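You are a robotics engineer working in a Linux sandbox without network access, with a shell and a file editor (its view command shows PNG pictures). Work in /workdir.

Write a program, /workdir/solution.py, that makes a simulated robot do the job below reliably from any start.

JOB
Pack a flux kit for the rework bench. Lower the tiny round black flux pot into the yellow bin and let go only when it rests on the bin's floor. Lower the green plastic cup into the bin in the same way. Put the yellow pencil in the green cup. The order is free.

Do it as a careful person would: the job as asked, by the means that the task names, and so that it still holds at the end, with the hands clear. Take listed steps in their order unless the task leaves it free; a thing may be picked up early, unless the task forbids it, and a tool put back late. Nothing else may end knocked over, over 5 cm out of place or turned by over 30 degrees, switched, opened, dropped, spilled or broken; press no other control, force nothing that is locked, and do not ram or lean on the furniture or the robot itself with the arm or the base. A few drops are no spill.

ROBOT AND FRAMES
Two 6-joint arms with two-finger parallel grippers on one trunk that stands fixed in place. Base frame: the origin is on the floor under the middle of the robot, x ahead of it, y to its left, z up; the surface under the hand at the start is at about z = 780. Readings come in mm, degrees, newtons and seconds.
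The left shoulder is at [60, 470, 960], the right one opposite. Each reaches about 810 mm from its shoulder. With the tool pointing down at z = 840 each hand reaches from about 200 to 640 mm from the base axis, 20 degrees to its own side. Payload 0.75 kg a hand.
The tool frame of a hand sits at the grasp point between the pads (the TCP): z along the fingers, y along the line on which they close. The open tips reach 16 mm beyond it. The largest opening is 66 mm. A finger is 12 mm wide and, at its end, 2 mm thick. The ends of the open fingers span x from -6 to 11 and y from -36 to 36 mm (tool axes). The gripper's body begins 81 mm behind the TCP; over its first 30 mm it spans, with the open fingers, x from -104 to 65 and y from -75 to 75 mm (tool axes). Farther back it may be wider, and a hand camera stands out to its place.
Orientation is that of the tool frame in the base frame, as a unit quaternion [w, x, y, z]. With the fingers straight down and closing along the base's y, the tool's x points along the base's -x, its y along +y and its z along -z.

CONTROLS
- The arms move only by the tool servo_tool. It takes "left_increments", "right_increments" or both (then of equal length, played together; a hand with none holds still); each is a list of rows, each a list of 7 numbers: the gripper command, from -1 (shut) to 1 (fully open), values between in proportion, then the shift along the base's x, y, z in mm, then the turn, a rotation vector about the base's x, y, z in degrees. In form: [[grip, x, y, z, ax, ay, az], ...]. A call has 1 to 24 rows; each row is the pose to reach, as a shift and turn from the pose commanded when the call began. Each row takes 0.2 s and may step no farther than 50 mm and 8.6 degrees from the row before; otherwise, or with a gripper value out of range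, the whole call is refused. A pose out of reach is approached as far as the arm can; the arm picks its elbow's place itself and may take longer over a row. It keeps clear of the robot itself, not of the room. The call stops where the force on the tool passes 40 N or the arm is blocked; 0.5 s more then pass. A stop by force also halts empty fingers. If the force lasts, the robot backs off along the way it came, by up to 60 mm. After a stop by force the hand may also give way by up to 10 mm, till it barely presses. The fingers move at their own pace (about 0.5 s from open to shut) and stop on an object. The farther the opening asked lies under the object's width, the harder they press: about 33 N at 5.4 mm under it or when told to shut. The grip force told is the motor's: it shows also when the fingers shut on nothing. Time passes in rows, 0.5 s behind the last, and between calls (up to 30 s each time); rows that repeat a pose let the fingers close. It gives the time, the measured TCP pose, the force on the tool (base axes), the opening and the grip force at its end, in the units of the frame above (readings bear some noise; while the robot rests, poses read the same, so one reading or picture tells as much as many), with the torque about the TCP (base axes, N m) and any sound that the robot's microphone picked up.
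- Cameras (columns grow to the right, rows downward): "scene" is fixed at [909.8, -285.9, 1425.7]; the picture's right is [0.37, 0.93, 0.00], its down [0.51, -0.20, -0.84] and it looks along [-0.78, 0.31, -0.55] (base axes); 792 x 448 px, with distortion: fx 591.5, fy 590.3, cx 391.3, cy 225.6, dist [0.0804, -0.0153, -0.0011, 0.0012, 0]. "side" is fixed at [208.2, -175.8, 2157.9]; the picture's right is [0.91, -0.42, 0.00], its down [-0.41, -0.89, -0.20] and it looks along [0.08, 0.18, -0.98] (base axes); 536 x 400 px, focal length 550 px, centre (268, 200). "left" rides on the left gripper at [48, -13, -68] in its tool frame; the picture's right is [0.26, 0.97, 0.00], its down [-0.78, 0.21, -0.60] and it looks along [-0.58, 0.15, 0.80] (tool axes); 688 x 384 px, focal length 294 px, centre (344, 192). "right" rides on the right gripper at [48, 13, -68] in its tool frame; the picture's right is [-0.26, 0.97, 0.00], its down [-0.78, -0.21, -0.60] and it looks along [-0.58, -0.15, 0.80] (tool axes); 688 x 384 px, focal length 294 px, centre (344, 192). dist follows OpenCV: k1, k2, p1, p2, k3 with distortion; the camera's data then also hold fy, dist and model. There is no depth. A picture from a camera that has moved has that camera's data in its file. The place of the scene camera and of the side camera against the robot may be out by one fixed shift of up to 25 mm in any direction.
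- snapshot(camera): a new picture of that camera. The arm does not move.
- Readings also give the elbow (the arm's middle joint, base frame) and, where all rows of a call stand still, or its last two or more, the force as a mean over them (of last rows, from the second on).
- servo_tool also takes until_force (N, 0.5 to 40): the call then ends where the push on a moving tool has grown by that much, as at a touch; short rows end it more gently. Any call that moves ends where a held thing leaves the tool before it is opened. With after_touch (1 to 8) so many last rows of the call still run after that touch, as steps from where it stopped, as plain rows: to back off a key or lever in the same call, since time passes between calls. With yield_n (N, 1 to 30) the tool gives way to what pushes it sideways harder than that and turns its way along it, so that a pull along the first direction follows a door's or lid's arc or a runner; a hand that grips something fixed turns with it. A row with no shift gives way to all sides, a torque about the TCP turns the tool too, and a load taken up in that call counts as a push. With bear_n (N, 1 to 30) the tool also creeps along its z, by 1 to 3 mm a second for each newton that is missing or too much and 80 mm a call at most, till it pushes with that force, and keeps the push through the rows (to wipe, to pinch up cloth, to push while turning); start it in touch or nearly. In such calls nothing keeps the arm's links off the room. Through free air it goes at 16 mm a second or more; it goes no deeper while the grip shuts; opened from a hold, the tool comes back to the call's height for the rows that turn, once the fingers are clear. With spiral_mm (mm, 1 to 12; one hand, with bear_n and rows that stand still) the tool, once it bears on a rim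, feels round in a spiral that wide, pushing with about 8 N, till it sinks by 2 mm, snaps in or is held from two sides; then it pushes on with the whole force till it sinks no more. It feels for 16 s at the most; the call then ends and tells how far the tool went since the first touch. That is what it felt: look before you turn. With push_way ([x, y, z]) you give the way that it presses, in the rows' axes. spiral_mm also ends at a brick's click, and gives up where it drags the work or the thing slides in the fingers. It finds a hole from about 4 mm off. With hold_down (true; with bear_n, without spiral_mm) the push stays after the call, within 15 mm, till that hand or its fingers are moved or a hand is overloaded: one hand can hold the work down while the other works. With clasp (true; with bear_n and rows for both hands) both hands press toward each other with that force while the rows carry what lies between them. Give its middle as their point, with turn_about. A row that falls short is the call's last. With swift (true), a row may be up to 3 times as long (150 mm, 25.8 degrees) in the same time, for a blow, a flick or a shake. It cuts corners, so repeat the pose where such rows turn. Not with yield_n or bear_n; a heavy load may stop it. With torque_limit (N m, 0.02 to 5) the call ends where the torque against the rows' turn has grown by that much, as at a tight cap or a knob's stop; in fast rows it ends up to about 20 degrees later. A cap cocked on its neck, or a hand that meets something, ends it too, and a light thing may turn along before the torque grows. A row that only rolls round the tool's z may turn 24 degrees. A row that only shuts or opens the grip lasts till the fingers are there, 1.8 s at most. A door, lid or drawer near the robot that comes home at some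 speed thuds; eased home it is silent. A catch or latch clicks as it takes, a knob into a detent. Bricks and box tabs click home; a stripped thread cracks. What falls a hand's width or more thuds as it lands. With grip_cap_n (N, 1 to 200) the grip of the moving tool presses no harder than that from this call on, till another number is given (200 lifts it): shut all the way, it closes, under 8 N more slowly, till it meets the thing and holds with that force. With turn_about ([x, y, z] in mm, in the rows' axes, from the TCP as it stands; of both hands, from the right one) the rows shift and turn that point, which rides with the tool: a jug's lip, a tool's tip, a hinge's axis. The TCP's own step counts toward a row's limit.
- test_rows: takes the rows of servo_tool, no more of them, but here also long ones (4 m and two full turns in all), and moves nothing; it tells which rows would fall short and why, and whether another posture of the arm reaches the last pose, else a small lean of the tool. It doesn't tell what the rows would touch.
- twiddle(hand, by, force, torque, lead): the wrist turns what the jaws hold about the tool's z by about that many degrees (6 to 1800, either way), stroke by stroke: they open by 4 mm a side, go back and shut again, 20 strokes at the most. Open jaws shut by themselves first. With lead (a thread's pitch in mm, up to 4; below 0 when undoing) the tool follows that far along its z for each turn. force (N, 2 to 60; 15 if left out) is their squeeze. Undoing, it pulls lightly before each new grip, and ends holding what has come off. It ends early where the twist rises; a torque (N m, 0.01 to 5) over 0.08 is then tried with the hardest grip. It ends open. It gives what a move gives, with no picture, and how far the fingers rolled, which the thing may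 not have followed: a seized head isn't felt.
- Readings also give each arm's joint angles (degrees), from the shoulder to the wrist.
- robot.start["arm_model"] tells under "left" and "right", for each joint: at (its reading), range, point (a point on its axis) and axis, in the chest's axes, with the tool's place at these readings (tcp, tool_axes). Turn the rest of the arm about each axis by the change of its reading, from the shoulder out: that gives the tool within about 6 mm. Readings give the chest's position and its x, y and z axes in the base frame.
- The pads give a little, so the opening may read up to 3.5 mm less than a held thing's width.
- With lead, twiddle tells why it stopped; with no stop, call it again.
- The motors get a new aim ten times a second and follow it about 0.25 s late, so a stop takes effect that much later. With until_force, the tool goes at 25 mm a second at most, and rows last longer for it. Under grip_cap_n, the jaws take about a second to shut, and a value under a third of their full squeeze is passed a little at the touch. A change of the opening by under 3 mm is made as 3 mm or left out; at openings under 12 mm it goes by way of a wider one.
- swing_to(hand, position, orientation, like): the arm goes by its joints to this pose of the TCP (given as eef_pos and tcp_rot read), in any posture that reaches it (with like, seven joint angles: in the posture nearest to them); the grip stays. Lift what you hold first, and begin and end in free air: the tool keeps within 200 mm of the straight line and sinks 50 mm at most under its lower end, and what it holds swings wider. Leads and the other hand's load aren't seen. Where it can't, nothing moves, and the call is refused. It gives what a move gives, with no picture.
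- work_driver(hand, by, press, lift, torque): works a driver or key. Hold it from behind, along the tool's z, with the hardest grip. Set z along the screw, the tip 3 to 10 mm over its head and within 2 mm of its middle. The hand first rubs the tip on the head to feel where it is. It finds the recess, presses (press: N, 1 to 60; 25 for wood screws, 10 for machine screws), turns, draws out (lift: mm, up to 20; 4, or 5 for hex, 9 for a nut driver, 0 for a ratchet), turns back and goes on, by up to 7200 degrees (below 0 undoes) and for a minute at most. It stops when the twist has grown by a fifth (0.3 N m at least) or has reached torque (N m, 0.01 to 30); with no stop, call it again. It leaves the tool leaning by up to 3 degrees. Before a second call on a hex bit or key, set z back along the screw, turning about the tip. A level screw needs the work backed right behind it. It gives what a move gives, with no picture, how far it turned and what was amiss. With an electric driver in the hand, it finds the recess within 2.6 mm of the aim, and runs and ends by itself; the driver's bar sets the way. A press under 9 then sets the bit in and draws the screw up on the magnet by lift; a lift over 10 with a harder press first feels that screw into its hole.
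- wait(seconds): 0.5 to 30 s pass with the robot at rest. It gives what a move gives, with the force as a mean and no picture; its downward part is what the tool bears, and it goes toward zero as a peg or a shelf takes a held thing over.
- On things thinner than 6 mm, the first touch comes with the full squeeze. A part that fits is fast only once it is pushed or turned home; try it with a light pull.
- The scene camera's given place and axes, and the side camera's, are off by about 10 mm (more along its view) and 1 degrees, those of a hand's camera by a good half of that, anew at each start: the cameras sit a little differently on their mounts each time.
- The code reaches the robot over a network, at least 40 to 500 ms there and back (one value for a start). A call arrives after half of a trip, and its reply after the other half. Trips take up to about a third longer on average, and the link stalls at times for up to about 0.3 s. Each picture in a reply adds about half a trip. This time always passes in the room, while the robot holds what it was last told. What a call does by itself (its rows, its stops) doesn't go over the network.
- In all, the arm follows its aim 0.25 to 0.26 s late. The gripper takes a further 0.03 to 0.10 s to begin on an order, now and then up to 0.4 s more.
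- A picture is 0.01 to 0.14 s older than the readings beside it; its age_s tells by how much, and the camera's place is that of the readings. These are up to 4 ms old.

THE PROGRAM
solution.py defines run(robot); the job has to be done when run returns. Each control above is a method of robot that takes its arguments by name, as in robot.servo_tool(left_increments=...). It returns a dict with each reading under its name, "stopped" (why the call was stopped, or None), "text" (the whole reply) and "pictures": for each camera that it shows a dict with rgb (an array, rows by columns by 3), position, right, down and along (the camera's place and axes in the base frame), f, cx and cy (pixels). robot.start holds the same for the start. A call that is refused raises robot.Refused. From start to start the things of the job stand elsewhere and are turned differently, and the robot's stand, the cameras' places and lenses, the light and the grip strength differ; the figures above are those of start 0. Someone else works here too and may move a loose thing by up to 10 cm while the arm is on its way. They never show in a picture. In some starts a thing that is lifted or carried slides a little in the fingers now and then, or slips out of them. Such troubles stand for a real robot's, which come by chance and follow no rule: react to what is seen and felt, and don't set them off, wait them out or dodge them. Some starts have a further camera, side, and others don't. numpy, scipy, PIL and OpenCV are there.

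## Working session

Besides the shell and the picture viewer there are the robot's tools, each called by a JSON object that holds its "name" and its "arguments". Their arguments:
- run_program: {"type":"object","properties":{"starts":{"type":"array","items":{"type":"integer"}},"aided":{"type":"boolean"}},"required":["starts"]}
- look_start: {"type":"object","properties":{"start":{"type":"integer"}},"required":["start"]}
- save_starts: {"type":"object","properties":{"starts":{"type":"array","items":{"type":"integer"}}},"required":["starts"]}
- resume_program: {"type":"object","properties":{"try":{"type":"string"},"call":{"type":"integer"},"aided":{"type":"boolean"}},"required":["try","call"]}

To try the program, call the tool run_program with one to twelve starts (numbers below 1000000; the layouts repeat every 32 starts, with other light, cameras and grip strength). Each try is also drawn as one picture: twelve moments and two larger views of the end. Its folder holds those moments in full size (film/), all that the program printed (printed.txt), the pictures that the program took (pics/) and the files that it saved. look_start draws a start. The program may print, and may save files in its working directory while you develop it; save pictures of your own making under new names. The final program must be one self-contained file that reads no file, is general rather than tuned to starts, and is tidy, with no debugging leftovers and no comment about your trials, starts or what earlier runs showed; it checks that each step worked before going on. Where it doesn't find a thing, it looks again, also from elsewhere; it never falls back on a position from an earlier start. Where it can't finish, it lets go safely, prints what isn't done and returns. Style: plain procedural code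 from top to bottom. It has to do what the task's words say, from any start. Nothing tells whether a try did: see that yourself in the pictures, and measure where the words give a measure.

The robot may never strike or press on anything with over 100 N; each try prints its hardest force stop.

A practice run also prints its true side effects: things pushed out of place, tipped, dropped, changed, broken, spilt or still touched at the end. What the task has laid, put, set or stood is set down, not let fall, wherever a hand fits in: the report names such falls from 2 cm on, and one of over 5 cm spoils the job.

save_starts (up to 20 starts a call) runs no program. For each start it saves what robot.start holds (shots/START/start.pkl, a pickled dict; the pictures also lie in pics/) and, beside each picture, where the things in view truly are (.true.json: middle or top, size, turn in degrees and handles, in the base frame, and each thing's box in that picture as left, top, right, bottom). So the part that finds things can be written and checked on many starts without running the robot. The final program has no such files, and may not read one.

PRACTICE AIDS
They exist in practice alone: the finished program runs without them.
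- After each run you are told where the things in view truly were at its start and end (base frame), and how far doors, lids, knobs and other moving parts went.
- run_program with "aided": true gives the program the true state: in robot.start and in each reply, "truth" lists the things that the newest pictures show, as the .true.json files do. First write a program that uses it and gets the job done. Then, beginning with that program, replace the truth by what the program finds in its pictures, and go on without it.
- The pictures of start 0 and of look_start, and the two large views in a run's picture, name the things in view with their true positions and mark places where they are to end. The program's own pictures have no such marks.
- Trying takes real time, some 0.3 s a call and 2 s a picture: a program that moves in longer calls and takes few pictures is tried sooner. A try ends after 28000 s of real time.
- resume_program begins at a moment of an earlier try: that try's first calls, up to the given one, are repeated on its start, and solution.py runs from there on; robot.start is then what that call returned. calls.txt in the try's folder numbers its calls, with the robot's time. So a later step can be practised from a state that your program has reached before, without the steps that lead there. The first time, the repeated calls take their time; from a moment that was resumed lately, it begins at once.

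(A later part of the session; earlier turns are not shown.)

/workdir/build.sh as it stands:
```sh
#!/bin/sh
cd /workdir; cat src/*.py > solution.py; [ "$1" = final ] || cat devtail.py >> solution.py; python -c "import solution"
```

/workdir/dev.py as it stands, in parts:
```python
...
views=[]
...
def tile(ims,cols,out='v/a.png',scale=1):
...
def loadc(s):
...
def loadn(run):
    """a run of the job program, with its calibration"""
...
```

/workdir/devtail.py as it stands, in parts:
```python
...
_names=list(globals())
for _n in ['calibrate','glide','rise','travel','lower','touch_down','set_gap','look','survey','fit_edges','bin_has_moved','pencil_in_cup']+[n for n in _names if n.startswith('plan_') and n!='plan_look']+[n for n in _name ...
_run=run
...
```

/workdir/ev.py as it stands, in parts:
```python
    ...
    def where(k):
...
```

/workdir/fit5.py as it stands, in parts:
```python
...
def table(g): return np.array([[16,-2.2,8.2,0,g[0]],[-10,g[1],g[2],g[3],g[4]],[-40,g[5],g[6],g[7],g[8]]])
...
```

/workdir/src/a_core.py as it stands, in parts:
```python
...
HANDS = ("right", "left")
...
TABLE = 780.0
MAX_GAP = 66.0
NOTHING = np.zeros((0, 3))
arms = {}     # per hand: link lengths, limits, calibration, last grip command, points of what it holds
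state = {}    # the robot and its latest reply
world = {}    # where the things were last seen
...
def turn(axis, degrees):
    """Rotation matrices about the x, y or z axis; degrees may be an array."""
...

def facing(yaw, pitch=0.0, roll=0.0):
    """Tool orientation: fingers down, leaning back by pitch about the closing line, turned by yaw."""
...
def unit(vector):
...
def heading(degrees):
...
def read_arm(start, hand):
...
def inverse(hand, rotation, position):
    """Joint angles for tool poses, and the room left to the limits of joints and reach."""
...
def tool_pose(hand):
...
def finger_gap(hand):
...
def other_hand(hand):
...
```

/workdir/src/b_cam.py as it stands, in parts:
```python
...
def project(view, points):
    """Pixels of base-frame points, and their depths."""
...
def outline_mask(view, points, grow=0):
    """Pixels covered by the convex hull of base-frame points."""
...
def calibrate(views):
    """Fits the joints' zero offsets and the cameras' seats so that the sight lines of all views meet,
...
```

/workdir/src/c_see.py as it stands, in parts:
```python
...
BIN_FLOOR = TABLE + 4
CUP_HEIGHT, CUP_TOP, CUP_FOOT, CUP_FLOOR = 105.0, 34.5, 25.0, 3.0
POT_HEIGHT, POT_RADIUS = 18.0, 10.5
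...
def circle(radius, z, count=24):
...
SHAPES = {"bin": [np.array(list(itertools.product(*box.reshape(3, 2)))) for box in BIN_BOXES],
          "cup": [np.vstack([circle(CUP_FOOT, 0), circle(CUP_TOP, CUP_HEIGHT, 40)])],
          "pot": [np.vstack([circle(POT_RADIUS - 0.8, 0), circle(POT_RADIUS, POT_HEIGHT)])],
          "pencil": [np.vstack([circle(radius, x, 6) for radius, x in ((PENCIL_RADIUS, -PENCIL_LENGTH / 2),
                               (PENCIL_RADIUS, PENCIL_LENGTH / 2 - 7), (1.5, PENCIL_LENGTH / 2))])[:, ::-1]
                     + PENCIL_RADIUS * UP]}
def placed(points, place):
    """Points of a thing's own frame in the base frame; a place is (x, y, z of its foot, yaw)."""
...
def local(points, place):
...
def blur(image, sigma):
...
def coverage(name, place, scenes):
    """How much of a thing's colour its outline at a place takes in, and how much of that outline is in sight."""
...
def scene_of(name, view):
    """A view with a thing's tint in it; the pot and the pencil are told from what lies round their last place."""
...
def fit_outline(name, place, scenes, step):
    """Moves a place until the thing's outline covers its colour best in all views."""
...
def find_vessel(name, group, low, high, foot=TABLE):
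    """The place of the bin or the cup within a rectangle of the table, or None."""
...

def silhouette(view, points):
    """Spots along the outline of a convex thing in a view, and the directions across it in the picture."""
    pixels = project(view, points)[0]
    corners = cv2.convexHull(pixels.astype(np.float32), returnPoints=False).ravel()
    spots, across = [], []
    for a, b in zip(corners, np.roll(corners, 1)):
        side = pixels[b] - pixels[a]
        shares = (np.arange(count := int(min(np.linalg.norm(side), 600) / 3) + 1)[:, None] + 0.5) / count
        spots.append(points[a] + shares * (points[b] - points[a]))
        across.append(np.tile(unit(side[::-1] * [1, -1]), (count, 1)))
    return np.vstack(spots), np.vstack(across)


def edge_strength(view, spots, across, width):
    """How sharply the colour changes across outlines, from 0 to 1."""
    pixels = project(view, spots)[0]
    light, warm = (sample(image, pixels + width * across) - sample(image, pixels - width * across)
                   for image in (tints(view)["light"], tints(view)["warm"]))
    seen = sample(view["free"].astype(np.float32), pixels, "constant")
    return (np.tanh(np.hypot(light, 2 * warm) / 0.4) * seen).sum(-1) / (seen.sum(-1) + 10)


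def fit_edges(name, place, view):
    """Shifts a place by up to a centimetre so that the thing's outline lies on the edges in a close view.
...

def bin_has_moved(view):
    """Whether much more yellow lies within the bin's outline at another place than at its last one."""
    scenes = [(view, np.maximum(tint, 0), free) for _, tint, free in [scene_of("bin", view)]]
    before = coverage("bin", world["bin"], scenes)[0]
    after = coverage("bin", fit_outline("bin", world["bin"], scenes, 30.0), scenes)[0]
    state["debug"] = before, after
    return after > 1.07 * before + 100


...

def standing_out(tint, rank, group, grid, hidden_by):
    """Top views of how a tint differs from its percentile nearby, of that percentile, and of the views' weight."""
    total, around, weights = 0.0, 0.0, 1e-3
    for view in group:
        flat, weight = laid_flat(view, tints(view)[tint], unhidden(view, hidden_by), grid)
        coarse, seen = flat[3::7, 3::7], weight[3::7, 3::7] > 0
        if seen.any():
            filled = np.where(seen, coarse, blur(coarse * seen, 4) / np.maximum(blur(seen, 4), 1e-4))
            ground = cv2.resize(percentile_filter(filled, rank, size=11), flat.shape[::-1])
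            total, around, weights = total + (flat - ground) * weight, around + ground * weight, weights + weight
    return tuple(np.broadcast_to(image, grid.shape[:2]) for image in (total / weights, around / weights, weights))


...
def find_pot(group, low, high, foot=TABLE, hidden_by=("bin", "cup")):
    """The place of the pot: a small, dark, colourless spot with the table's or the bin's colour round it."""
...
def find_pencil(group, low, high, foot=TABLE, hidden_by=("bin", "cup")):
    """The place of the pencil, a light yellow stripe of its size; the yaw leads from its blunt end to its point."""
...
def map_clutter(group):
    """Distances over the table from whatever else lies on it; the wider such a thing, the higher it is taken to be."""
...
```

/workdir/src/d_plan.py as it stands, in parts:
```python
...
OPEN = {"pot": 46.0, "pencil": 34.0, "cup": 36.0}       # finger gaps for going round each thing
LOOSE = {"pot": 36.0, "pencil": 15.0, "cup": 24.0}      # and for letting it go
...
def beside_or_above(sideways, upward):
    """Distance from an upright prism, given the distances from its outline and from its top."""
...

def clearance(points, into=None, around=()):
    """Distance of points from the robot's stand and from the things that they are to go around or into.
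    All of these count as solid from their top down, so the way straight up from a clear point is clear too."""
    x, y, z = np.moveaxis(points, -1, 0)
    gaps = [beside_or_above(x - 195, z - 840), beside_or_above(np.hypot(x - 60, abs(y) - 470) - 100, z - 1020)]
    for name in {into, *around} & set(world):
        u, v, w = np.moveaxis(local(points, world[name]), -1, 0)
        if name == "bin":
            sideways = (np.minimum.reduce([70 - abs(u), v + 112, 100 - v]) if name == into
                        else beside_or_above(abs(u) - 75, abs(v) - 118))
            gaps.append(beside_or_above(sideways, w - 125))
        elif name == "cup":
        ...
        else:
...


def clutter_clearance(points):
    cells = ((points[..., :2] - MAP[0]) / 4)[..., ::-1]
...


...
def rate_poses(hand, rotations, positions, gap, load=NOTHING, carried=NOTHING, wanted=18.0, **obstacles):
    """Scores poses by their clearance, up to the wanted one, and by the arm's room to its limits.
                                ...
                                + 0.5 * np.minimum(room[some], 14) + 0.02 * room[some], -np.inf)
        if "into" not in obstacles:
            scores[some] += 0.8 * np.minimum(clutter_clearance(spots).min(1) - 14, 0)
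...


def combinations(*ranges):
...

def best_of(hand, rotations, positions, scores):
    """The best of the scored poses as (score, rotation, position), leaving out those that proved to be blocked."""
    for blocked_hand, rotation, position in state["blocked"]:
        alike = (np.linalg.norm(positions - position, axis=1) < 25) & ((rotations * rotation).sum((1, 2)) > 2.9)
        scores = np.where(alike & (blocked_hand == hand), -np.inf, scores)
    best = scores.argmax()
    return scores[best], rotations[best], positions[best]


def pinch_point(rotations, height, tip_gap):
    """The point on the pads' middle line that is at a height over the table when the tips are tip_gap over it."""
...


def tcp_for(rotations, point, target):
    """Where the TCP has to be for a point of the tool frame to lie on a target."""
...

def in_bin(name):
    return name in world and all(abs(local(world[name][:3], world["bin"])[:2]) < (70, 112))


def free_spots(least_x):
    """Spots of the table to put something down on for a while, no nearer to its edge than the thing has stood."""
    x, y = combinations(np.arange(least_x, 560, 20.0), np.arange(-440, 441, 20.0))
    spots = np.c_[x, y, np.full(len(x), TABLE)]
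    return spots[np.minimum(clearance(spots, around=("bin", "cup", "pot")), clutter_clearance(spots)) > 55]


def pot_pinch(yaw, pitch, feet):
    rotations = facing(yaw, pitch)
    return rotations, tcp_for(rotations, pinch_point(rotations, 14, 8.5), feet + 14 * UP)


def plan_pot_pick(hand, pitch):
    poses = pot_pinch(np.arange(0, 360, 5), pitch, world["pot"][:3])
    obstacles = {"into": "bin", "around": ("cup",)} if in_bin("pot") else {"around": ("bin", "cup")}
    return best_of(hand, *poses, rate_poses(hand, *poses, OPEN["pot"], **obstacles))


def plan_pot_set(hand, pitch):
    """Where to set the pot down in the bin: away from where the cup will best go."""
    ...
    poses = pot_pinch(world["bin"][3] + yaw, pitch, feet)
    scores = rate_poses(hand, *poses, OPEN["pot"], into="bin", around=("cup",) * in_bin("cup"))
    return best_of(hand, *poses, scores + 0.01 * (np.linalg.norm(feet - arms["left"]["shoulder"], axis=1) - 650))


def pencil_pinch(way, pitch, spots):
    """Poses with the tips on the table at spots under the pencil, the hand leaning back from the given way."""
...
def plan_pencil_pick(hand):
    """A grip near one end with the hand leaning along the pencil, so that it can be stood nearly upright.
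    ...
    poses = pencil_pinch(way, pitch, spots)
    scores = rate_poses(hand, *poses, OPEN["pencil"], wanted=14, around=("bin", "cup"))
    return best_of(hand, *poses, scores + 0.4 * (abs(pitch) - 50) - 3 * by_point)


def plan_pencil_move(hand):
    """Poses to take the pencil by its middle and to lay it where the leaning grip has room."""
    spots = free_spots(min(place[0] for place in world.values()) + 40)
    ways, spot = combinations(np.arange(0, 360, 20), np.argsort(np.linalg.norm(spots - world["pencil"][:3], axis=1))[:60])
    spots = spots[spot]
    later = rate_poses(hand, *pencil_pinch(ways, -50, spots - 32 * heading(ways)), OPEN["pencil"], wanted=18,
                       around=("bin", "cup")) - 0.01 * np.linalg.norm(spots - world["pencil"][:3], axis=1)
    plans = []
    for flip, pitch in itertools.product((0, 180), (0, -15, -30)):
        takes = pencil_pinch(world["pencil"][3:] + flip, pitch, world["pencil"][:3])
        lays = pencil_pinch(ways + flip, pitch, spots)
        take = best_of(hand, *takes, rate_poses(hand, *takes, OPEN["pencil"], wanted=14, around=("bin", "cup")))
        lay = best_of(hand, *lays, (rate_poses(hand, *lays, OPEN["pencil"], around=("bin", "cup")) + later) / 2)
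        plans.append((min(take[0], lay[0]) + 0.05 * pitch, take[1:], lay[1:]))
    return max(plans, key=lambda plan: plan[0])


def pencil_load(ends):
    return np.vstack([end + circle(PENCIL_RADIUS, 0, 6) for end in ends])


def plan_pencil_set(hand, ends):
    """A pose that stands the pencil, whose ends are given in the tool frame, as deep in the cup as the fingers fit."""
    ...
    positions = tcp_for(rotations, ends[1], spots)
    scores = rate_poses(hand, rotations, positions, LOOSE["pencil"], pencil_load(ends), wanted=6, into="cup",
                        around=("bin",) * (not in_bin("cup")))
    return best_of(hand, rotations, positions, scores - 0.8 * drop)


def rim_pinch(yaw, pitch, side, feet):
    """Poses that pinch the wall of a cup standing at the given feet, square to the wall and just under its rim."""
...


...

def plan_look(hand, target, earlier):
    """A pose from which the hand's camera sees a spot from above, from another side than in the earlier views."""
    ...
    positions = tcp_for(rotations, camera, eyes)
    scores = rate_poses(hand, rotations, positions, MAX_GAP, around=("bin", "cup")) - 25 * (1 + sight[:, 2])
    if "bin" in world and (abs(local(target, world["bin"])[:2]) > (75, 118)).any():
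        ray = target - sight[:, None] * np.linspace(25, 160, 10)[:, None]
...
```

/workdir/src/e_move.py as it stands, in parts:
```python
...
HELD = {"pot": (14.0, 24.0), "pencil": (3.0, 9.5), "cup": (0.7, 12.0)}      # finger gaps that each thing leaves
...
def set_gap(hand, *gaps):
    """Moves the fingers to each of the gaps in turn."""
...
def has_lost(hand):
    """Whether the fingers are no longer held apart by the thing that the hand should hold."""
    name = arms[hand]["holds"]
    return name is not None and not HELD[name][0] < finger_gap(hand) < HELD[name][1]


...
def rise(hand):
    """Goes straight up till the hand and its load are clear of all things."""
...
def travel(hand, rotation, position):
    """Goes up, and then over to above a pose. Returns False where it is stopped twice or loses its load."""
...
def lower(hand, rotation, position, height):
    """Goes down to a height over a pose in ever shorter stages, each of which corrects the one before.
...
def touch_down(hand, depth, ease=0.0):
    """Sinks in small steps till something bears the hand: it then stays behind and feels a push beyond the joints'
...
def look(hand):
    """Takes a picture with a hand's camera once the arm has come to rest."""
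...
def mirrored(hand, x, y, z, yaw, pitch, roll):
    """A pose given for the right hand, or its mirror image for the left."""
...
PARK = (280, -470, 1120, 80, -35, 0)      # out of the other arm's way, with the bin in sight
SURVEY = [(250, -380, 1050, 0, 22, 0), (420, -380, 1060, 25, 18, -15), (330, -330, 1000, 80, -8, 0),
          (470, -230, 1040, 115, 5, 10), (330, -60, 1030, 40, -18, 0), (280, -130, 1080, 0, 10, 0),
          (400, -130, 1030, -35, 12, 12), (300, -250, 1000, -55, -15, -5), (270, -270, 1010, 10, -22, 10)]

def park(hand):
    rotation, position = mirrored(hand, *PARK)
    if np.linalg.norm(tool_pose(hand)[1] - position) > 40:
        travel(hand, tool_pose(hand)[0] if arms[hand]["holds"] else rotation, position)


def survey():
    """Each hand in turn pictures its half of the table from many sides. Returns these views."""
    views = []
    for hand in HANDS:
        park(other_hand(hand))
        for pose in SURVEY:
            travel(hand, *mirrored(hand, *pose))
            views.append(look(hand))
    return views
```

```bash
cd /workdir && cp -r src bak/src_011 && cat > t26.py <<'E'
# pencil-in-cup colour statistics, and bin_has_moved sensitivity
from dev import *
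rows=[]
for run in sorted(glob.glob('/workdir/runs/01[01]_*')+glob.glob('/workdir/runs/008_*')):
    L,E=loadn(run);last={}
    for k,(name,kw,d) in enumerate(L):
        if isinstance(d,str): continue
        T=d.get('truth') or [];T=T['things'] if isinstance(T,dict) else T
        for t in T: last[t['name']]=t
        v=next((v for v in views if v['call']==k),None)
        if v is None or k<57 or v['gap']<60 or 'plastic cup' not in v['truth']: continue
        c=np.array(last['plastic cup']['centre'],float)
        if np.linalg.norm((v['pose'][1]-c)[:2])>90 or v['pose'][1][2]>1120: continue
        p=find_vessel('cup',[v],c[:2]-60,c[:2]+60)
        if p is None: continue
        p[2]=784 if c[2]>835 else 780
        has='pencil' in last and np.linalg.norm(np.array(last['pencil']['centre'])-c)<30
        m=outline_mask(v,placed(circle(CUP_TOP-4,CUP_HEIGHT),p))&v['free']
        r,g,b=np.moveaxis(cv2.GaussianBlur(v['rgb'].astype(np.float32),(0,0),1.0),-1,0)
        ru=np.log((r+10)/(g+10))[m];su=np.log((g+10)/(b+10))[m]
        rows.append((has,c[2]>835,run[-11:],k,np.percentile(ru,[50,90,97,99]).round(2),np.percentile(ru-0.2*su,[50,97]).round(2),np.percentile(r[m],[50,97]).round()))
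for r in sorted(rows,key=lambda r:(r[0],r[1],r[4][2])): print(*r)
E
python t26.py | awk '{k=$1$2; n[k]++; a[k,n[k]]=$0} END{for(k in n){for(i=1;i<=n[k];i++) if(i<=4||i>n[k]-4) print a[k,i]; print "--",n[k]}}'
```

```text
True True /008_start3 238 [-0.14  0.01  0.22  0.3 ] [-0.21  0.11] [22. 61.]
True True /011_start3 250 [-0.12  0.    0.23  0.31] [-0.2   0.12] [23. 70.]
True True /011_start3 253 [-0.13  0.04  0.23  0.32] [-0.19  0.13] [21. 62.]
True True /011_start6 306 [-0.21  0.12  0.26  0.33] [-0.29  0.12] [21. 69.]
True True /011_start8 348 [0.05 0.18 0.37 0.39] [-0.07  0.18] [ 44. 101.]
True True /011_start8 345 [0.04 0.19 0.38 0.39] [-0.08  0.18] [ 48. 104.]
True True 011_start15 321 [0.08 0.23 0.39 0.41] [-0.05  0.19] [31. 71.]
True True 011_start15 324 [0.07 0.21 0.39 0.41] [-0.06  0.19] [35. 77.]
-- 50
False True 008_start11 184 [-0.43 -0.12 -0.08 -0.07] [-0.5 -0.1] [18. 75.]
False True /008_start6 178 [-0.4  -0.1  -0.06 -0.05] [-0.47 -0.08] [15. 66.]
False True /008_start5 235 [-0.34 -0.06 -0.    0.01] [-0.41 -0.04] [13. 55.]
-- 3
False False /011_start3 124 [-0.58 -0.16 -0.12 -0.11] [-0.64 -0.13] [15. 69.]
False False /011_start2 126 [-0.55 -0.14 -0.11 -0.1 ] [-0.62 -0.13] [12. 76.]
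False False 008_start11 130 [-0.53 -0.12 -0.08 -0.07] [-0.59 -0.11] [11. 67.]
False False 011_start11 126 [-0.52 -0.12 -0.08 -0.07] [-0.58 -0.1 ] [10. 68.]
False False /011_start7 151 [-0.51 -0.08 -0.02  0.  ] [-0.58 -0.06] [11. 62.]
False False /010_start5 209 [-0.46 -0.06 -0.01  0.01] [-0.53 -0.04] [11. 66.]
False False /010_start5 119 [-0.44 -0.05 -0.    0.01] [-0.51 -0.04] [11. 63.]
False False /010_start5 141 [-0.46 -0.05 -0.    0.01] [-0.53 -0.04] [13. 68.]
-- 28
True False /011_start3 188 [-0.32 -0.11  0.19  0.27] [-0.38  0.08] [21. 70.]
True False /011_start3 185 [-0.32 -0.11  0.2   0.27] [-0.38  0.08] [19. 65.]
True False 010_start12 238 [-0.28 -0.03  0.22  0.3 ] [-0.36  0.1 ] [19. 80.]
True False 010_start12 184 [-0.24 -0.03  0.23  0.33] [-0.33  0.12] [17. 76.]
True False /010_start5 268 [-0.23  0.    0.36  0.4 ] [-0.31  0.19] [16. 68.]
True False /010_start5 271 [-0.23  0.01  0.36  0.4 ] [-0.3   0.19] [16. 66.]
True False /011_start8 279 [-0.18  0.08  0.37  0.38] [-0.25  0.17] [19. 93.]
True False /011_start8 282 [-0.18  0.08  0.37  0.38] [-0.26  0.17] [19. 94.]
-- 36
```

```bash
cd /workdir && cat > t27.py <<'E'
from dev import *
rng=np.random.default_rng(1)
for run in sorted(glob.glob('/workdir/runs/011_*'))[:8]:
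    L,E=loadn(run);s=run[-11:]
    for n in [n for n in E['notes'] if n['f']=='bin_has_moved'][1:5]:
        v=views[int(n['a'][0][4:])] if False else next(v for v in views if v['call']==n['c0']-1)
        s+=f" | {v['hand'][0]} {n['debug'][1]/n['debug'][0]:.2f}:"
        for d in (15,30,60):
            world.update(n['world']);world['bin']=world['bin']+np.r_[d*heading(rng.uniform(0,360))[:2],0,rng.uniform(-8,8)]
            bin_has_moved(v);s+=f" {state['debug'][1]/max(state['debug'][0],1):.2f}"
    print(s,flush=True)
E
python t27.py
```

```text
/011_start1 | l 1.00: 1.02 1.07 1.11 | r 1.01: 1.05 1.11 1.20 | l 1.01: 1.03 1.06 1.18 | l 1.01: 1.03 1.08 1.32
011_start11 | l 1.00: 1.06 1.12 1.28 | r 1.00: 1.06 1.09 1.21 | r 1.00: 1.02 1.15 1.19 | r 1.00: 1.05 1.06 1.27
011_start13 | l 1.01: 1.05 1.08 1.21 | r 1.01: 1.07 1.10 1.26 | l 1.02: 1.08 1.09 1.31 | l 1.01: 1.05 1.07 1.41
011_start14 | l 1.00: 1.04 1.10 1.31 | r 1.01: 1.05 1.08 1.17 | r 1.01: 1.04 1.10 1.40 | r 1.01: 1.04 1.15 1.30
011_start15 | l 1.01: 1.06 1.07 1.30 | r 1.01: 1.09 1.13 1.28 | r 1.01: 1.07 1.17 1.38 | l 1.01: 1.02 1.07 1.29
/011_start2 | l 1.01: 1.01 1.06 1.16 | r 1.00: 1.07 1.15 1.41 | l 1.01: 1.03 1.08 1.15 | l 1.00: 1.02 1.08 1.15
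/011_start3 | l 1.02: 1.02 1.04 1.24 | r 1.01: 1.09 1.21 1.58 | l 1.01: 1.05 1.09 1.20 | l 1.01: 1.03 1.09 1.21
/011_start4 | l 1.01: 1.06 1.07 1.34 | r 1.02: 1.03 1.12 1.29 | r 1.02: 1.05 1.09 1.25 | r 1.02: 1.06 1.12 1.24
```

```bash
cd /workdir && python - <<'E'
def sub(f,a,b,cnt=1):
    s=open(f).read();assert a in s,(f,a);open(f,'w').write(s.replace(a,b) if cnt==0 else s.replace(a,b,cnt))
def cut(f,a,b,new):
    s=open(f).read();i=s.index(a);j=s.index(b,i) if b else len(s);open(f,'w').write(s[:i]+new+s[j:])
c='src/c_see.py'
cut(c,'def silhouette','def edge_strength','''def silhouette(view, points):
    """Spots along the outline of a convex thing in a view, and the directions across it in the picture."""
    pixels = project(view, points)[0]
    corners = cv2.convexHull(pixels.astype(np.float32), returnPoints=False).ravel()
    spots, across = [], []
    for a, b in zip(corners, np.roll(corners, 1)):
        side = pixels[b] - pixels[a]
        count = int(min(np.linalg.norm(side), 600) / 3) + 1
        spots.append(points[a] + (np.arange(count)[:, None] + 0.5) / count * (points[b] - points[a]))
        across.append(np.tile(unit(side[::-1] * [1, -1]), (count, 1)))
    return np.vstack(spots), np.vstack(across)


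''')
cut(c,'def bin_has_moved','def standing_out','''def fit_held_cup(view, load):
    """The points of a held cup in the tool frame, turned and slid so that its outline and rim lie on a view's edges."""
    rotation, position = view["tool"]
    likely = np.array([4, 10, 4, 5, 1.5, 5])        # it turns most easily about the closing line, and slides across it
    random, fits = np.random.default_rng(0), []

    def moved(points, x):
        return points @ Rotation.from_rotvec(-x[..., :3], degrees=True).as_matrix() + x[..., None, 3:]

    for pivot in (-15, 0, 15):
        mean, spread = pivot * np.eye(6)[1], np.diag(likely ** 2)
        for width in (10, 8, 6, 5, 4, 3, 2, 2):
            shape = position + moved(load, mean) @ rotation.T
            spots, across = (np.vstack(part)[::2] for part in zip(silhouette(view, shape), silhouette(view, shape[24:])))
            spots = Rotation.from_rotvec(-mean[:3], degrees=True).apply((spots - position) @ rotation - mean[3:])
            x = random.multivariate_normal(mean, spread, 500)
            scores = (edge_strength(view, position + moved(spots, x) @ rotation.T, across, width)
                      - 0.003 * ((x / likely) ** 2).sum(1))
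            best = x[np.argsort(scores)[-25:]]
            mean, spread = best.mean(0), 1.6 * np.cov(best.T)
        fits.append((scores.max(), mean))
    score, x = max(fits, key=lambda fit: fit[0])
    state["debug"] = score, x
    return moved(load, x) if score > 0.55 else load


def bin_has_moved(view):
    """Whether much more yellow lies within the bin's outline at another place than at its last one."""
    scenes = [(view, np.maximum(tint, 0), free) for _, tint, free in [scene_of("bin", view)]]
    before = coverage("bin", world["bin"], scenes)[0]
    after = coverage("bin", fit_outline("bin", world["bin"], scenes, 30.0), scenes)[0]
    state["debug"] = before, after
    return after > 1.05 * before + 50


def pencil_in_cup(view):
    """Whether something of the pencil's colour, which is orange in the cup's shade, shows within the cup's rim."""
    opening = outline_mask(view, placed(circle(CUP_TOP - 4, CUP_HEIGHT), world["cup"])) & view["free"]
    red, green, blue = np.log(blur(view["rgb"], 1.0)[opening] + 10).T
    state["debug"] = [np.percentile(red - green - 0.2 * (green - blue), 98)]
    return opening.any() and np.percentile(red - green - 0.2 * (green - blue), 98) > 0.05


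''')
sub(c,'CUP_HEIGHT, CUP_TOP, CUP_FOOT, CUP_FLOOR = 105.0, 34.5, 25.0, 3.0','CUP_HEIGHT, CUP_TOP, CUP_FOOT, CUP_FLOOR = 105.0, 34.8, 25.3, 3.0')
E
cat > t25b.py <<'E'
from dev import *
D=pickle.load(open('held.pkl','rb'))
print('true',' '.join('%2d'%d[3] for d in D))
for twist in eval(sys.argv[1]):
    out=[];sc=[];t0=time.time()
    for name,v,(F,foot),t in D:
        R,p=v['tool'];load=(SHAPES['cup'][0]@F.T+foot-p)@R
        load=load@turn('y',twist).T+[0,0,-abs(twist)/5]
        shape=fit_held_cup(v,load)@R.T
        out.append(np.degrees(np.arccos(unit(shape[24:].mean(0)-shape[:24].mean(0))[2])));sc.append(state['debug'][0])
    e=np.array(out)-[d[3] for d in D]
    print('    ',' '.join('%2.0f'%o for o in out),twist,'rms %.1f score %.2f/%.2f'%(np.sqrt((e**2).mean()),np.mean(sc),min(sc)),'%.1fs'%((time.time()-t0)/len(D)),flush=True)
E
python t25b.py "[0,22]" & python t25b.py "[-22]" | tail -1; wait
```

```text
true 11  8  4  5  2  5  3  8  3  2 15 18  7  5  8 11  1  3  3  5  4  5  5  6  7 13  4  2  4  7  4  5  8  6
      9  7  1  2  2  6  3  5  4  1 11 16  4  4  3  6  3  5  4  4  2  2  2  8  1  9  4  2  3  1  4  1  7  4 0 rms 2.7 score 0.74/0.61 2.1s
     10  7  1  2  2  5  3 10  3  1 12 16  4 28  3  6  3  5  4  4  2  2  1  5  3  9  4  2  3  1  4  1  7  4 -22 rms 4.6 score 0.72/0.62 2.2s
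     11  7  1  2  2  6  3  6 21  2  8 16  4  3  3  5  3  5  4  4  2  2  2  5  2  9  4  3  2  1  4  1 18  3 22 rms 4.6 score 0.72/0.61 2.5s
```

```bash
cd /workdir && cat > ed.py <<'E'
def sub(f,a,b,cnt=1):
    f='/workdir/src/'+f;s=open(f).read();assert a in s,(f,a);open(f,'w').write(s.replace(a,b) if cnt==0 else s.replace(a,b,cnt))
def cut(f,a,b,new):
    f='/workdir/src/'+f;s=open(f).read();i=s.index(a);j=s.index(b,i) if b else len(s);open(f,'w').write(s[:i]+new+s[j:])
E
python - <<'E'
from ed import *
d='d_plan.py'
cut(d,'def clearance(','def clutter_clearance','''def clearance(points, into=(), around=("bin", "cup")):
    """Distance of points from the robot's stand and from the things that they are to go into or around.
    All of these count as solid from their top down, so the way straight up from a clear point is clear too."""
    x, y, z = np.moveaxis(points, -1, 0)
    gaps = [beside_or_above(x - 195, z - 840), beside_or_above(np.hypot(x - 60, abs(y) - 470) - 100, z - 1020)]
    for name in {*into, *around} & set(world):
        u, v, w = np.moveaxis(local(points, world[name]), -1, 0)
        if name == "bin":
            sideways = (np.minimum.reduce([70 - abs(u), v + 112, 100 - v]) if name in into
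                        else beside_or_above(abs(u) - 75, abs(v) - 118))
            gaps.append(beside_or_above(sideways, w - 125))
        elif name == "cup":
            inner = np.interp(w, [0, CUP_HEIGHT], [CUP_FOOT, CUP_TOP]) - 2.3
            gaps.append(beside_or_above(inner - np.hypot(u, v) if name in into else np.hypot(u, v) - CUP_TOP,
                                        w - CUP_HEIGHT))
        else:
            gaps.append(beside_or_above(np.hypot(u, v) - POT_RADIUS, w - POT_HEIGHT))
    return np.minimum.reduce(gaps)


''')
sub(d,'if "into" not in obstacles:','if not obstacles.get("into"):')
cut(d,'def best_of','def pinch_point','''def best_of(hand, rotations, positions, scores):
    """The best of the scored poses as a plan (score, rotation, position), but none that proved to be blocked."""
    for blocked_hand, rotation, position in state["blocked"]:
        alike = (np.linalg.norm(positions - position, axis=1) < 25) & ((rotations * rotation).sum((1, 2)) > 2.9)
        scores = np.where(alike & (blocked_hand == hand), -np.inf, scores)
    best = scores.argmax()
    return scores[best], rotations[best], positions[best]


''')
cut(d,'def in_bin','def pot_pinch','''def in_bin(name):
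    return name in world and all(abs(local(world[name][:3], world["bin"])[:2]) < (70, 112))


def bin_round(name):
    """What a hand has to go into to get at a thing."""
    return ("bin",) if in_bin(name) else ()


def free_spots(near, count, around):
    """The spots of the table next to a point that have room to put something down on for a while.
    They keep farther from the table's edge than any of the things has been seen."""
    x, y = combinations(np.arange(min(place[0] for place in world.values()) + 30, 560, 20), np.arange(-440, 441, 20))
    spots = np.c_[x, y, np.full(len(x), TABLE)]
    crowded = np.minimum(clearance(spots, around=around), clutter_clearance(spots)) < 55
    return spots[np.lexsort([np.linalg.norm(spots - near, axis=1), crowded])[:count]]


''')
cut(d,'def plan_pot_pick','def plan_pot_set','''def plan_pot_pick(hand, pitch):
    poses = pot_pinch(np.arange(0, 360, 5), pitch, world["pot"][:3])
    return best_of(hand, *poses, rate_poses(hand, *poses, OPEN["pot"], into=bin_round("pot")))


''')
sub(d,'into="bin", around=("cup",) * in_bin("cup"))','into=("bin",))')
sub(d,'wanted=14, around=("bin", "cup"))','wanted=14)',0)
cut(d,'def plan_pencil_move','def pencil_load','''def plan_pencil_move(hand):
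    """Poses to take the pencil near its middle and to lay it where the leaning grip has room."""
    spots = free_spots(world["pencil"][:3], 60, ("bin", "cup", "pot"))
    ways, spot = combinations(np.arange(0, 360, 20), np.arange(len(spots)))
    spots = spots[spot]
    later = (rate_poses(hand, *pencil_pinch(ways, -50, spots - 32 * heading(ways)), OPEN["pencil"])
             - 0.01 * np.linalg.norm(spots - world["pencil"][:3], axis=1))
    plans = []
    for flip, pitch in itertools.product((0, 180), (0, -15, -30)):
        takes = pencil_pinch(world["pencil"][3:] + flip, pitch, world["pencil"][:3])
        lays = pencil_pinch(ways + flip, pitch, spots)
        take = best_of(hand, *takes, rate_poses(hand, *takes, OPEN["pencil"], wanted=14))
        lay = best_of(hand, *lays, (rate_poses(hand, *lays, OPEN["pencil"]) + later) / 2)
        plans.append((min(take[0], lay[0]) + 0.05 * pitch, take, lay))
    return max(plans, key=lambda plan: plan[0])


''')
sub(d,'''wanted=6, into="cup",
                        around=("bin",) * (not in_bin("cup")))''','''wanted=6,
                        into=("cup", *bin_round("cup")))''')
cut(d,'def rim_pinch','def plan_look','''def rim_pinch(pitch, side):
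    """The cup's points in the tool frame when the fingers pinch its wall squarely, just under the rim."""
    slope = np.degrees(np.arctan2(CUP_TOP - CUP_FOOT, CUP_HEIGHT))
    rotation = turn("x", -side * slope) @ facing(0, pitch)
    spot = np.array([0, side * (CUP_TOP - 2.3), CUP_HEIGHT - 10])
    return (SHAPES["cup"][0] - tcp_for(rotation, pinch_point(rotation, 12, 0), spot)) @ rotation


def stood(load, yaw, feet):
    """Poses that stand a cup, given by its points in the tool frame, upright on the feet."""
    foot = load[:24].mean(0)
    axis = unit(load[24:].mean(0) - foot)
    ahead = unit(np.cross([0, 1, 0], axis))
    rotations = turn("z", yaw) @ np.array([ahead, np.cross(axis, ahead), axis])
    return rotations, tcp_for(rotations, foot, feet)


def plan_cup_pick(hand, load):
    poses = stood(load, np.arange(0, 360, 10), world["cup"][:3])
    return best_of(hand, *poses, rate_poses(hand, *poses, OPEN["cup"], carried=load, into=bin_round("cup"),
                                            around=("bin",)))


def plan_cup_set(hand, load):
    yaw, u, v = combinations(np.arange(0, 360, 15), np.arange(-20, 21, 10.0), np.arange(-60, 51, 10.0))
    feet = placed(np.c_[u, v, np.full(len(u), BIN_FLOOR - TABLE)], world["bin"])
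    poses = stood(load, yaw, feet)
    scores = rate_poses(hand, *poses, LOOSE["cup"], load, wanted=24, into=("bin",), around=("pot",))
    if in_bin("pot"):
        scores[np.linalg.norm(feet - world["pot"][:3], axis=1) < CUP_FOOT + POT_RADIUS] = -np.inf
    return best_of(hand, *poses, scores)


def plan_cup_move(hand, load):
    """Where to stand the cup on the table so that the other hand can take it from there too."""
    shoulder = arms[other_hand(hand)]["shoulder"]
    spots = free_spots(shoulder, 400, ("bin", "pot"))
    yaw, spot = combinations(np.arange(0, 360, 30), np.arange(len(spots)))
    poses = stood(load, yaw, spots[spot])
    scores = rate_poses(hand, *poses, OPEN["cup"], load, wanted=28, around=("bin",))
    return best_of(hand, *poses, scores - 0.1 * np.maximum(np.linalg.norm(spots - shoulder, axis=1)[spot] - 540, 0))


''')
sub(d,'MAX_GAP, around=("bin", "cup")) - 25','MAX_GAP) - 25')
sub(d,'if "bin" in world and (abs(','if (abs(')
e='e_move.py'
sub(e,'return name is not None and not HELD[name][0] < finger_gap(hand) < HELD[name][1]','return name is not None and finger_gap(hand) < HELD[name][0]')
cut(e,'def park',None,'''def park(hand):
    rotation, position = mirrored(hand, *PARK)
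    if arms[hand]["holds"]:
        rotations = turn("z", np.arange(0, 360, 30)) @ tool_pose(hand)[0]
        rotation = rotations[inverse(hand, rotations, position)[1].argmax()]
    if np.linalg.norm(tool_pose(hand)[1] - position) > 40:
        travel(hand, rotation, position)


def survey():
    """Each hand in turn pictures its half of the table from many sides, a little differently each time."""
    views, change = [], np.array([20, 0, 0, 15, 0, 0]) * (0, 1, -1)[state["surveys"] % 3]
    state["surveys"] += 1
    for hand in HANDS:
        park(other_hand(hand))
        for pose in SURVEY:
            travel(hand, *mirrored(hand, *(pose + change)))
            views.append(look(hand))
    return views
''')
E
cat > src/f_job.py <<'E'


# ---------------------------------------------------------------- keeping track of the things

AREA = np.array([[210.0, -540.0], [640.0, 540.0]])


def note(name, place):
    world[name] = np.array(place, float)
    world[name][2] = BIN_FLOOR if name in ("pot", "cup") and in_bin(name) else TABLE


def find(name, views, low, high):
    """Looks for a thing in views, on the table and in the bin, and notes its place. Returns whether it is there."""
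    low, high = np.maximum(low, AREA[0]), np.minimum(high, AREA[1])
    if name in ("bin", "cup"):
        place = find_vessel(name, views, low, high)
    elif name == "pencil":
        place = find_pencil(views, low, high)
    else:
        place = find_pot(views, low, high)
        if place is None:
            place = find_pot(views, low, high, BIN_FLOOR, ("cup",))
    if place is not None:
        note(name, place)
    return place is not None


def get_bearings():
    """Surveys the table, calibrates the arms on these views and finds the things. Returns whether the bin is there."""
    views = []
    for _ in range(2):
        views += survey()
        if calibrate(views) > 150 and find("bin", views, *AREA):
            for name in ("cup", "pot", "pencil"):
                find(name, views, *AREA)
            map_clutter(views)
            return True
    return False


def look_for(name, views, hands=HANDS):
    """Adds a view of a thing's last place, by the hand that gets the best one. Returns whether the views show it."""
    target = np.r_[np.clip(world[name][:2], *AREA), TABLE]
    plans = {hand: plan_look(hand, target, views) for hand in hands}
    hand = max(hands, key=lambda hand: plans[hand][0])
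    park(other_hand(hand))
    if np.isfinite(plans[hand][0]):
        travel(hand, *plans[hand][1:])
    views.append(look(hand))
    return (name != "bin" or len(views) > 2) and find(name, views, target[:2] - 140, target[:2] + 140)


def locate(name, hands=HANDS):
    """Finds a thing anew near its last place, from up to three sides. Returns whether it is there."""
    views = []
    return name in world and any(look_for(name, views, hands) for _ in range(3))


def search(name):
    """Finds a thing near its last place, or else anywhere on the table. Returns whether it was found."""
    if locate(name):
        return True
    views = survey()
    for other in ("bin", "cup"):
        find(other, views, *AREA)
    return find(name, views, *AREA) and locate(name)


def check_bin(hand):
    """The idle hand looks from its rest whether the bin has been moved, and if so finds it and what is in it anew.
    Returns whether it stands where it stood."""
    idle = other_hand(hand)
    park(idle)
    if not bin_has_moved(look(idle)):
        return True
    hands = (idle,) if arms[hand]["holds"] else HANDS
    inside = {name: local(world[name][:3], world["bin"]) for name in ("pot", "cup")
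              if in_bin(name) and name != arms[hand]["holds"]}
    locate("bin", hands)
    for name, spot in inside.items():
        world[name][:3] = placed(spot, world["bin"])
        locate(name, hands)
    park(idle)
    return False


def has_shifted(hand):
    """Looks how a held cup hangs in the fingers now. Returns whether that has changed by much."""
    if arms[hand]["holds"] != "cup":
        return False
    before, arms[hand]["load"] = arms[hand]["load"], fit_held_cup(look(hand), arms[hand]["load"])
    return np.linalg.norm(arms[hand]["load"] - before, axis=1).max() > 14


# ---------------------------------------------------------------- taking and setting down

def approach(hand, name, plan, heights):
    """Goes down towards a thing and looks at it from two heights. Returns the planned pose, corrected by what
    was seen, or None where the thing isn't there any more or the way is blocked."""
    score, rotation, position = plan
    if np.isinf(score) or not travel(hand, rotation, position):
        return None
    for height, most in zip(heights, (12, 5)):
        place = fit_edges(name, world[name], look(hand)) if lower(hand, rotation, position, height) else None
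        if place is None:
            return None
        shift = place[:3] - world[name][:3]
        if name == "pencil":
            shift -= heading(place[3]) * (shift @ heading(place[3]))
        if np.linalg.norm(shift) > most:
            return None
        world[name][:3] += shift
        position = position + shift
    return rotation, position


def take(hand, name, plan):
    """Grips a thing and lifts it. Returns whether the hand holds it."""
    if np.isinf(plan[0]) or not check_bin(hand):
        return False
    set_gap(hand, OPEN[name])
    pose = approach(hand, name, plan, (50, 28))
    if pose is None or not lower(hand, *pose, 6 if name == "pencil" else 0):
        return False
    set_gap(hand, HELD[name][1] + 4)
    if name == "pencil" and not touch_down(hand, 12, ease=4):
        return False
    set_gap(hand, 0)
    state["put"].discard(name)
    if not HELD[name][0] < finger_gap(hand) < HELD[name][1]:
        set_gap(hand, OPEN[name])
        return False
    rotation, position = tool_pose(hand)
    arms[hand].update(holds=name, load=(placed(SHAPES[name][0], world[name]) - position) @ rotation)
    rise(hand)
    has_shifted(hand)
    return not has_lost(hand)


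def load_points(hand):
    rotation, position = tool_pose(hand)
    return position + arms[hand]["load"] @ rotation.T


def let_go(hand):
    """Opens the fingers, notes where that leaves the thing, and draws the hand up and clear."""
    name = arms[hand]["holds"]
    if name:
        note(name, np.r_[load_points(hand).mean(0), world[name][3]])
        set_gap(hand, LOOSE[name])
    arms[hand].update(holds=None, load=NOTHING)
    rise(hand)
    set_gap(hand, MAX_GAP)


def set_down(hand, planner):
    """Carries what the hand holds to where the planner wants it as things stand, and lowers it.
    Lets go only once it is felt to rest there, as low as it should. Returns whether it did."""
    margin = 18 if arms[hand]["holds"] == "cup" else 9
    for _ in range(5):
        score, *pose = planner()
        if np.isinf(score) or not travel(hand, *pose):
            break
        if not check_bin(hand) or has_shifted(hand) or not lower(hand, *pose, margin) or has_shifted(hand):
            continue
        if touch_down(hand, margin + 12) and load_points(hand)[:, 2].min() < BIN_FLOOR + 11:
            let_go(hand)
            return True
        state["blocked"].append((hand, *pose))
    return False


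def give_up(hand, planner):
    """Frees the hand after a failed step. What it still holds goes back to the table, or else straight down."""
    if arms[hand]["holds"] and not has_lost(hand) and not set_down(hand, planner):
        touch_down(hand, tool_pose(hand)[1][2] - TABLE)
    let_go(hand)


# ---------------------------------------------------------------- the steps of the job

def best_grip(grips, plan_pick, plan_set):
    """Of grips (hand, lean, how the thing is held), the one that best suits both taking and setting down."""
    scores = []
    for hand, pitch, hold in grips:
        score = plan_pick(hand, hold)[0]
        scores.append(min(score, plan_set(hand, hold)[0]) + 0.1 * pitch if np.isfinite(score) else score)
    return max(scores), *grips[np.argmax(scores)][::2]


def pack_pot():
    grips = [(hand, pitch, pitch) for hand in HANDS for pitch in (-15, -22, -30)]
    score, hand, pitch = best_grip(grips, plan_pot_pick, plan_pot_set)
    if np.isinf(score):
        return
    pick = plan_pot_pick(hand, pitch)
    if take(hand, "pot", pick) and set_down(hand, lambda: plan_pot_set(hand, pitch)):
        state["put"].add("pot")
    else:
        give_up(hand, lambda: pick)


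def move_pencil():
    """Lays the pencil where there is room for the leaning grip."""
    plans = {hand: plan_pencil_move(hand) for hand in HANDS}
    hand = max(HANDS, key=lambda hand: plans[hand][0])
    score, pick, lay = plans[hand]
    if np.isfinite(score) and not (take(hand, "pencil", pick) and set_down(hand, lambda: lay)):
        give_up(hand, lambda: pick)


def put_in_cup(hand):
    """Stands the held pencil in the cup and lets go. Returns whether it got there."""
    ends = np.array([arms[hand]["load"][:6].mean(0), arms[hand]["load"][-6:].mean(0)]) * [1, 0, 1]
    ends = ends[np.argsort(np.linalg.norm(ends, axis=1))]
    for _ in range(4):
        pose = approach(hand, "cup", plan_pencil_set(hand, ends), (108, 45))
        if pose is not None and lower(hand, *pose, 0):
            let_go(hand)
            return True
        if has_lost(hand) or not locate("cup", (hand,)):
            break
    return False


def pack_pencil():
    plans = {hand: plan_pencil_pick(hand) for hand in HANDS}
    hand = max(HANDS, key=lambda hand: plans[hand][0] + min(plan_look(hand, world["cup"][:3], [])[0] - 22, 0))
    if plans[hand][0] < 18:
        move_pencil()
    elif take(hand, "pencil", plans[hand]) and put_in_cup(hand):
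        state["put"].add("pencil")
    else:
        give_up(hand, lambda: plans[hand])


def pack_cup():
    """Sets the cup into the bin, or first nearer to the other hand where no hand reaches both."""
    grips = [(hand, pitch, rim_pinch(pitch, side)) for hand in HANDS for pitch in (0, -15, -30, -40) for side in (1, -1)]
    for plan_set in (plan_cup_set, plan_cup_move):
        score, hand, load = best_grip(grips, plan_cup_pick, plan_set)
        if score > 10:
            break
    if np.isinf(score):
        return
    if not (take(hand, "cup", plan_cup_pick(hand, load)) and set_down(hand, lambda: plan_set(hand, arms[hand]["load"]))):
        give_up(hand, lambda: plan_cup_move(hand, arms[hand]["load"]))
    elif plan_set is plan_cup_set:
        state["put"].add("cup")


def is_packed(name):
    """Whether a thing was put in its place and is seen to be there; the cup has to stand upright."""
    views = []
    while name in state["put"] and len(views) < 3:
        if name == "pencil":
            if look_for("cup", views) and pencil_in_cup(views[-1]):
                return True
        elif look_for(name, views):
            if not in_bin(name):
                break
            if name == "pot" or fit_edges(name, world[name], views[-1]) is not None:
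                return True
    return False


def pack(name, step):
    """Tries a step of the job, each time after finding its things anew, till it is seen to be done."""
    for _ in range(7):
        if is_packed(name):
            return True
        if not all(search(thing) for thing in (("cup", "pencil") if name == "pencil" else (name,))):
            return False
        if name in state["put"] and in_bin(name):
            return name == "pot"
        step()
    return is_packed(name)


def run(robot):
    state.update(robot=robot, reply=robot.start, surveys=0, blocked=[], put=set())
    arms.update({hand: read_arm(robot.start, hand) for hand in HANDS})
    steps = {"pot": pack_pot, "pencil": pack_pencil, "cup": pack_cup}
    undone = list(steps)
    if get_bearings():
        for _ in range(2):      # the second round checks the first and makes up for what has come undone since
            undone = [name for name, step in steps.items() if not pack(name, step)]
    for hand in HANDS:
        park(hand)
    words = {"pot": "the flux pot is not seen lowered into the bin", "pencil": "the pencil is not seen in the cup",
             "cup": "the cup is not seen lowered into the bin"}
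    print("Not done: " + "; ".join(words[name] for name in undone) if undone else "The flux kit is packed.")
E
sed -i "s/'fit_edges','bin_has_moved'/'fit_edges','fit_held_cup','bin_has_moved'/; s/('run','note')/('run','note','load_points','best_grip')/" devtail.py; ./build.sh; cat t14.py | head -50
```

```text
from dev import *
loadc(0)
for h in HANDS: arms[h]['offsets']*=0
state['blocked']=[]
def ang(R):
    x=R@np.diag([-1.,1,-1]);return np.round(Rotation.from_matrix(x).as_euler('ZYX',degrees=True)).astype(int).tolist()
rr=lambda x: round(max(x,-1))
for s in range(20):
    T=truth(s);world.clear();t=time.time()
    state['clutter']=pickle.load(open(f'w{s}.pkl','rb'))[1] if s in STARTS else [(780,np.full((150,320),200.))]
    for n,tn in (('bin','parts bin'),('cup','plastic cup'),('pot','flux pot'),('pencil','pencil')):
        if tn in T: world[n]=np.r_[T[tn]['centre'][:2],780,T[tn]['yaw']]
    if s in STARTS: world.update(pickle.load(open(f'w{s}.pkl','rb'))[0])
    print(s,'look',[rr(plan_look(h,world[n][:3],[])[0]) for h,n in (('right','pot'),('right','bin'),('left','bin'),('left','cup'),('left','pencil'))],end=' ')
    r=[(p,plan_pot_pick('right',p),plan_pot_set('right',p)) for p in (-15,-22,-30)]
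    p,a,b=max(r,key=lambda e:min(e[1][0],e[2][0])+0.1*e[0])
    spot=b[2]+b[1]@pinch_point(b[1],14,8.5)
    print('pot',p,rr(a[0]),rr(b[0]),local(spot,world['bin'])[:2].round(),end=' ')
    world['pot']=np.r_[spot[:2],783,0]
    a=plan_pencil_pick('left');print('| pencil',rr(a[0]),ang(a[1]),end=' ')
    if a[0]<20:
        m=plan_pencil_move('left');print('move',rr(m[0]),ang(m[1][0]),m[2][1].round(),end=' ')
    for h in HANDS:
        r=[(p,sd,plan_cup_pick(h,p,sd)[0],plan_cup_set(h,p,sd)[0]) for p in (0,-15,-30,-40) for sd in (1,-1)]
        e=max(r,key=lambda e:min(max(e[2],-1),max(e[3],-1))+0.01*max(e[3],-1));print('|',h[0],e[:2],rr(e[2]),rr(e[3]),end=' ')
    r=[(p,sd,plan_cup_pick('left',p,sd)[0],plan_cup_move('left',p,sd)) for p in (0,-15,-30) for sd in (1,-1)]
    e=max(r,key=lambda e:min(e[2],e[3][0]));print('mv',e[:2],rr(e[3][0]),e[3][2].round(),round(time.time()-t))
```

```bash
cd /workdir && cat > t28.py <<'E'
# planner feasibility when one thing has been moved
from dev import *
loadc(0)
for h in HANDS: arms[h]['offsets']*=0
state.update(blocked=[])
rr=lambda x: round(max(x,-1))
which=sys.argv[1];rng=np.random.default_rng(int(sys.argv[2]));bad=0;n=0
runs={int(r.split('start')[1]):r for r in sorted(glob.glob('runs/01[01]_start*'))}
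for s,run in sorted(runs.items()):
    E=pickle.load(open(run+'/end.pkl','rb'));W=[n for n in E['notes'] if n['f']=='find'][3]['world'];state['clutter']=E['clutter']
    for rep in range(int(sys.argv[3])):
        for _ in range(100):
            world.clear();world.update({k:v.copy() for k,v in W.items()})
            world[which]+=np.r_[rng.uniform(50,100)*heading(rng.uniform(0,360))[:2],0,rng.uniform(-15,15)]
            pts=placed(np.vstack(SHAPES[which]),world[which])*[1,1,0]+[0,0,785]
            if clearance(pts,around=[k for k in('bin','cup','pot') if k!=which]).min()>20 and clutter_clearance(pts).min()>10: break
        n+=1;msg=None
        if which=='pot':
            sc=best_grip([(hand, pitch, pitch) for hand in HANDS for pitch in POT_LEANS] if 'POT_LEANS' in globals() else [(hand, pitch, pitch) for hand in HANDS for pitch in (-15, -22, -30)],plan_pot_pick,plan_pot_set)[0]
            if sc<10: msg=rr(sc)
        elif which=='pencil':
            sc=max(plan_pencil_pick(h)[0] for h in HANDS)
            if sc<18:
                m=max(plan_pencil_move(h)[0] for h in HANDS)
                if m<12: msg=(rr(sc),rr(m))
        else:
            grips = [(hand, pitch, rim_pinch(pitch, side)) for hand in HANDS for pitch in (0, -15, -30, -40) for side in (1, -1)]
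            world['pot']=np.r_[placed(np.array([35.,-20,4]),world['bin']),0]
            sc=best_grip(grips,plan_cup_pick,plan_cup_set)[0];m=99
            if sc<10: m=best_grip(grips,plan_cup_pick,plan_cup_move)[0]
            R,p=pencil_pinch(0.,-50,np.array([-31.5,0,0]));ends=(np.array([[-41.5,0,3.7],[41.5,0,3.7]])-p)@R
            ps=plan_pencil_set('left',ends)[0];pk=max(plan_pencil_pick(h)[0] for h in HANDS);pm=99 if pk>=18 else max(plan_pencil_move(h)[0] for h in HANDS)
            if m<12 or ps<5 or pm<12: msg=(rr(sc),rr(m),'pencil',rr(ps),rr(pk),rr(pm))
        if msg is not None:
            bad+=1;print(s,which,world[which].round(),msg,'bin gap',rr(clearance(pts,around=['bin']).min()),'cup gap',rr(np.linalg.norm((placed(SHAPES['pencil'][0],world['pencil']) if which=='cup' else pts)[:,:2]-world['cup'][:2],axis=1).min()-35),'clutter',rr(clutter_clearance(pts).min()),flush=True)
print(which,bad,'of',n)
E
(python t28.py pencil 0 8 > a.txt; python t28.py pot 0 3 >> a.txt) & python t28.py cup 0 3 > b.txt; wait; cat a.txt b.txt
```

```text
0 pencil [228. 286. 780. -81.] (-1, -1) bin gap 24 cup gap 120 clutter 41
8 pencil [375. 224. 780. -29.] (-1, -1) bin gap 142 cup gap 27 clutter 165
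8 pencil [379. 240. 780. -25.] (3, -1) bin gap 145 cup gap 45 clutter 166
8 pencil [420. 234. 780. -38.] (-1, -1) bin gap 188 cup gap 62 clutter 195
8 pencil [412. 189. 780. -47.] (-1, -1) bin gap 137 cup gap 30 clutter 184
9 pencil [242. 182. 780. -98.] (-1, 9) bin gap 39 cup gap 177 clutter 60
9 pencil [ 239.  251.  780. -106.] (-1, -1) bin gap 31 cup gap 179 clutter 52
pencil 7 of 128
pot 0 of 48
15 cup [410.  92. 780.   2.] (23, 99, 'pencil', 15, -1, -1) bin gap 133 cup gap 3 clutter 127
cup 1 of 48
```

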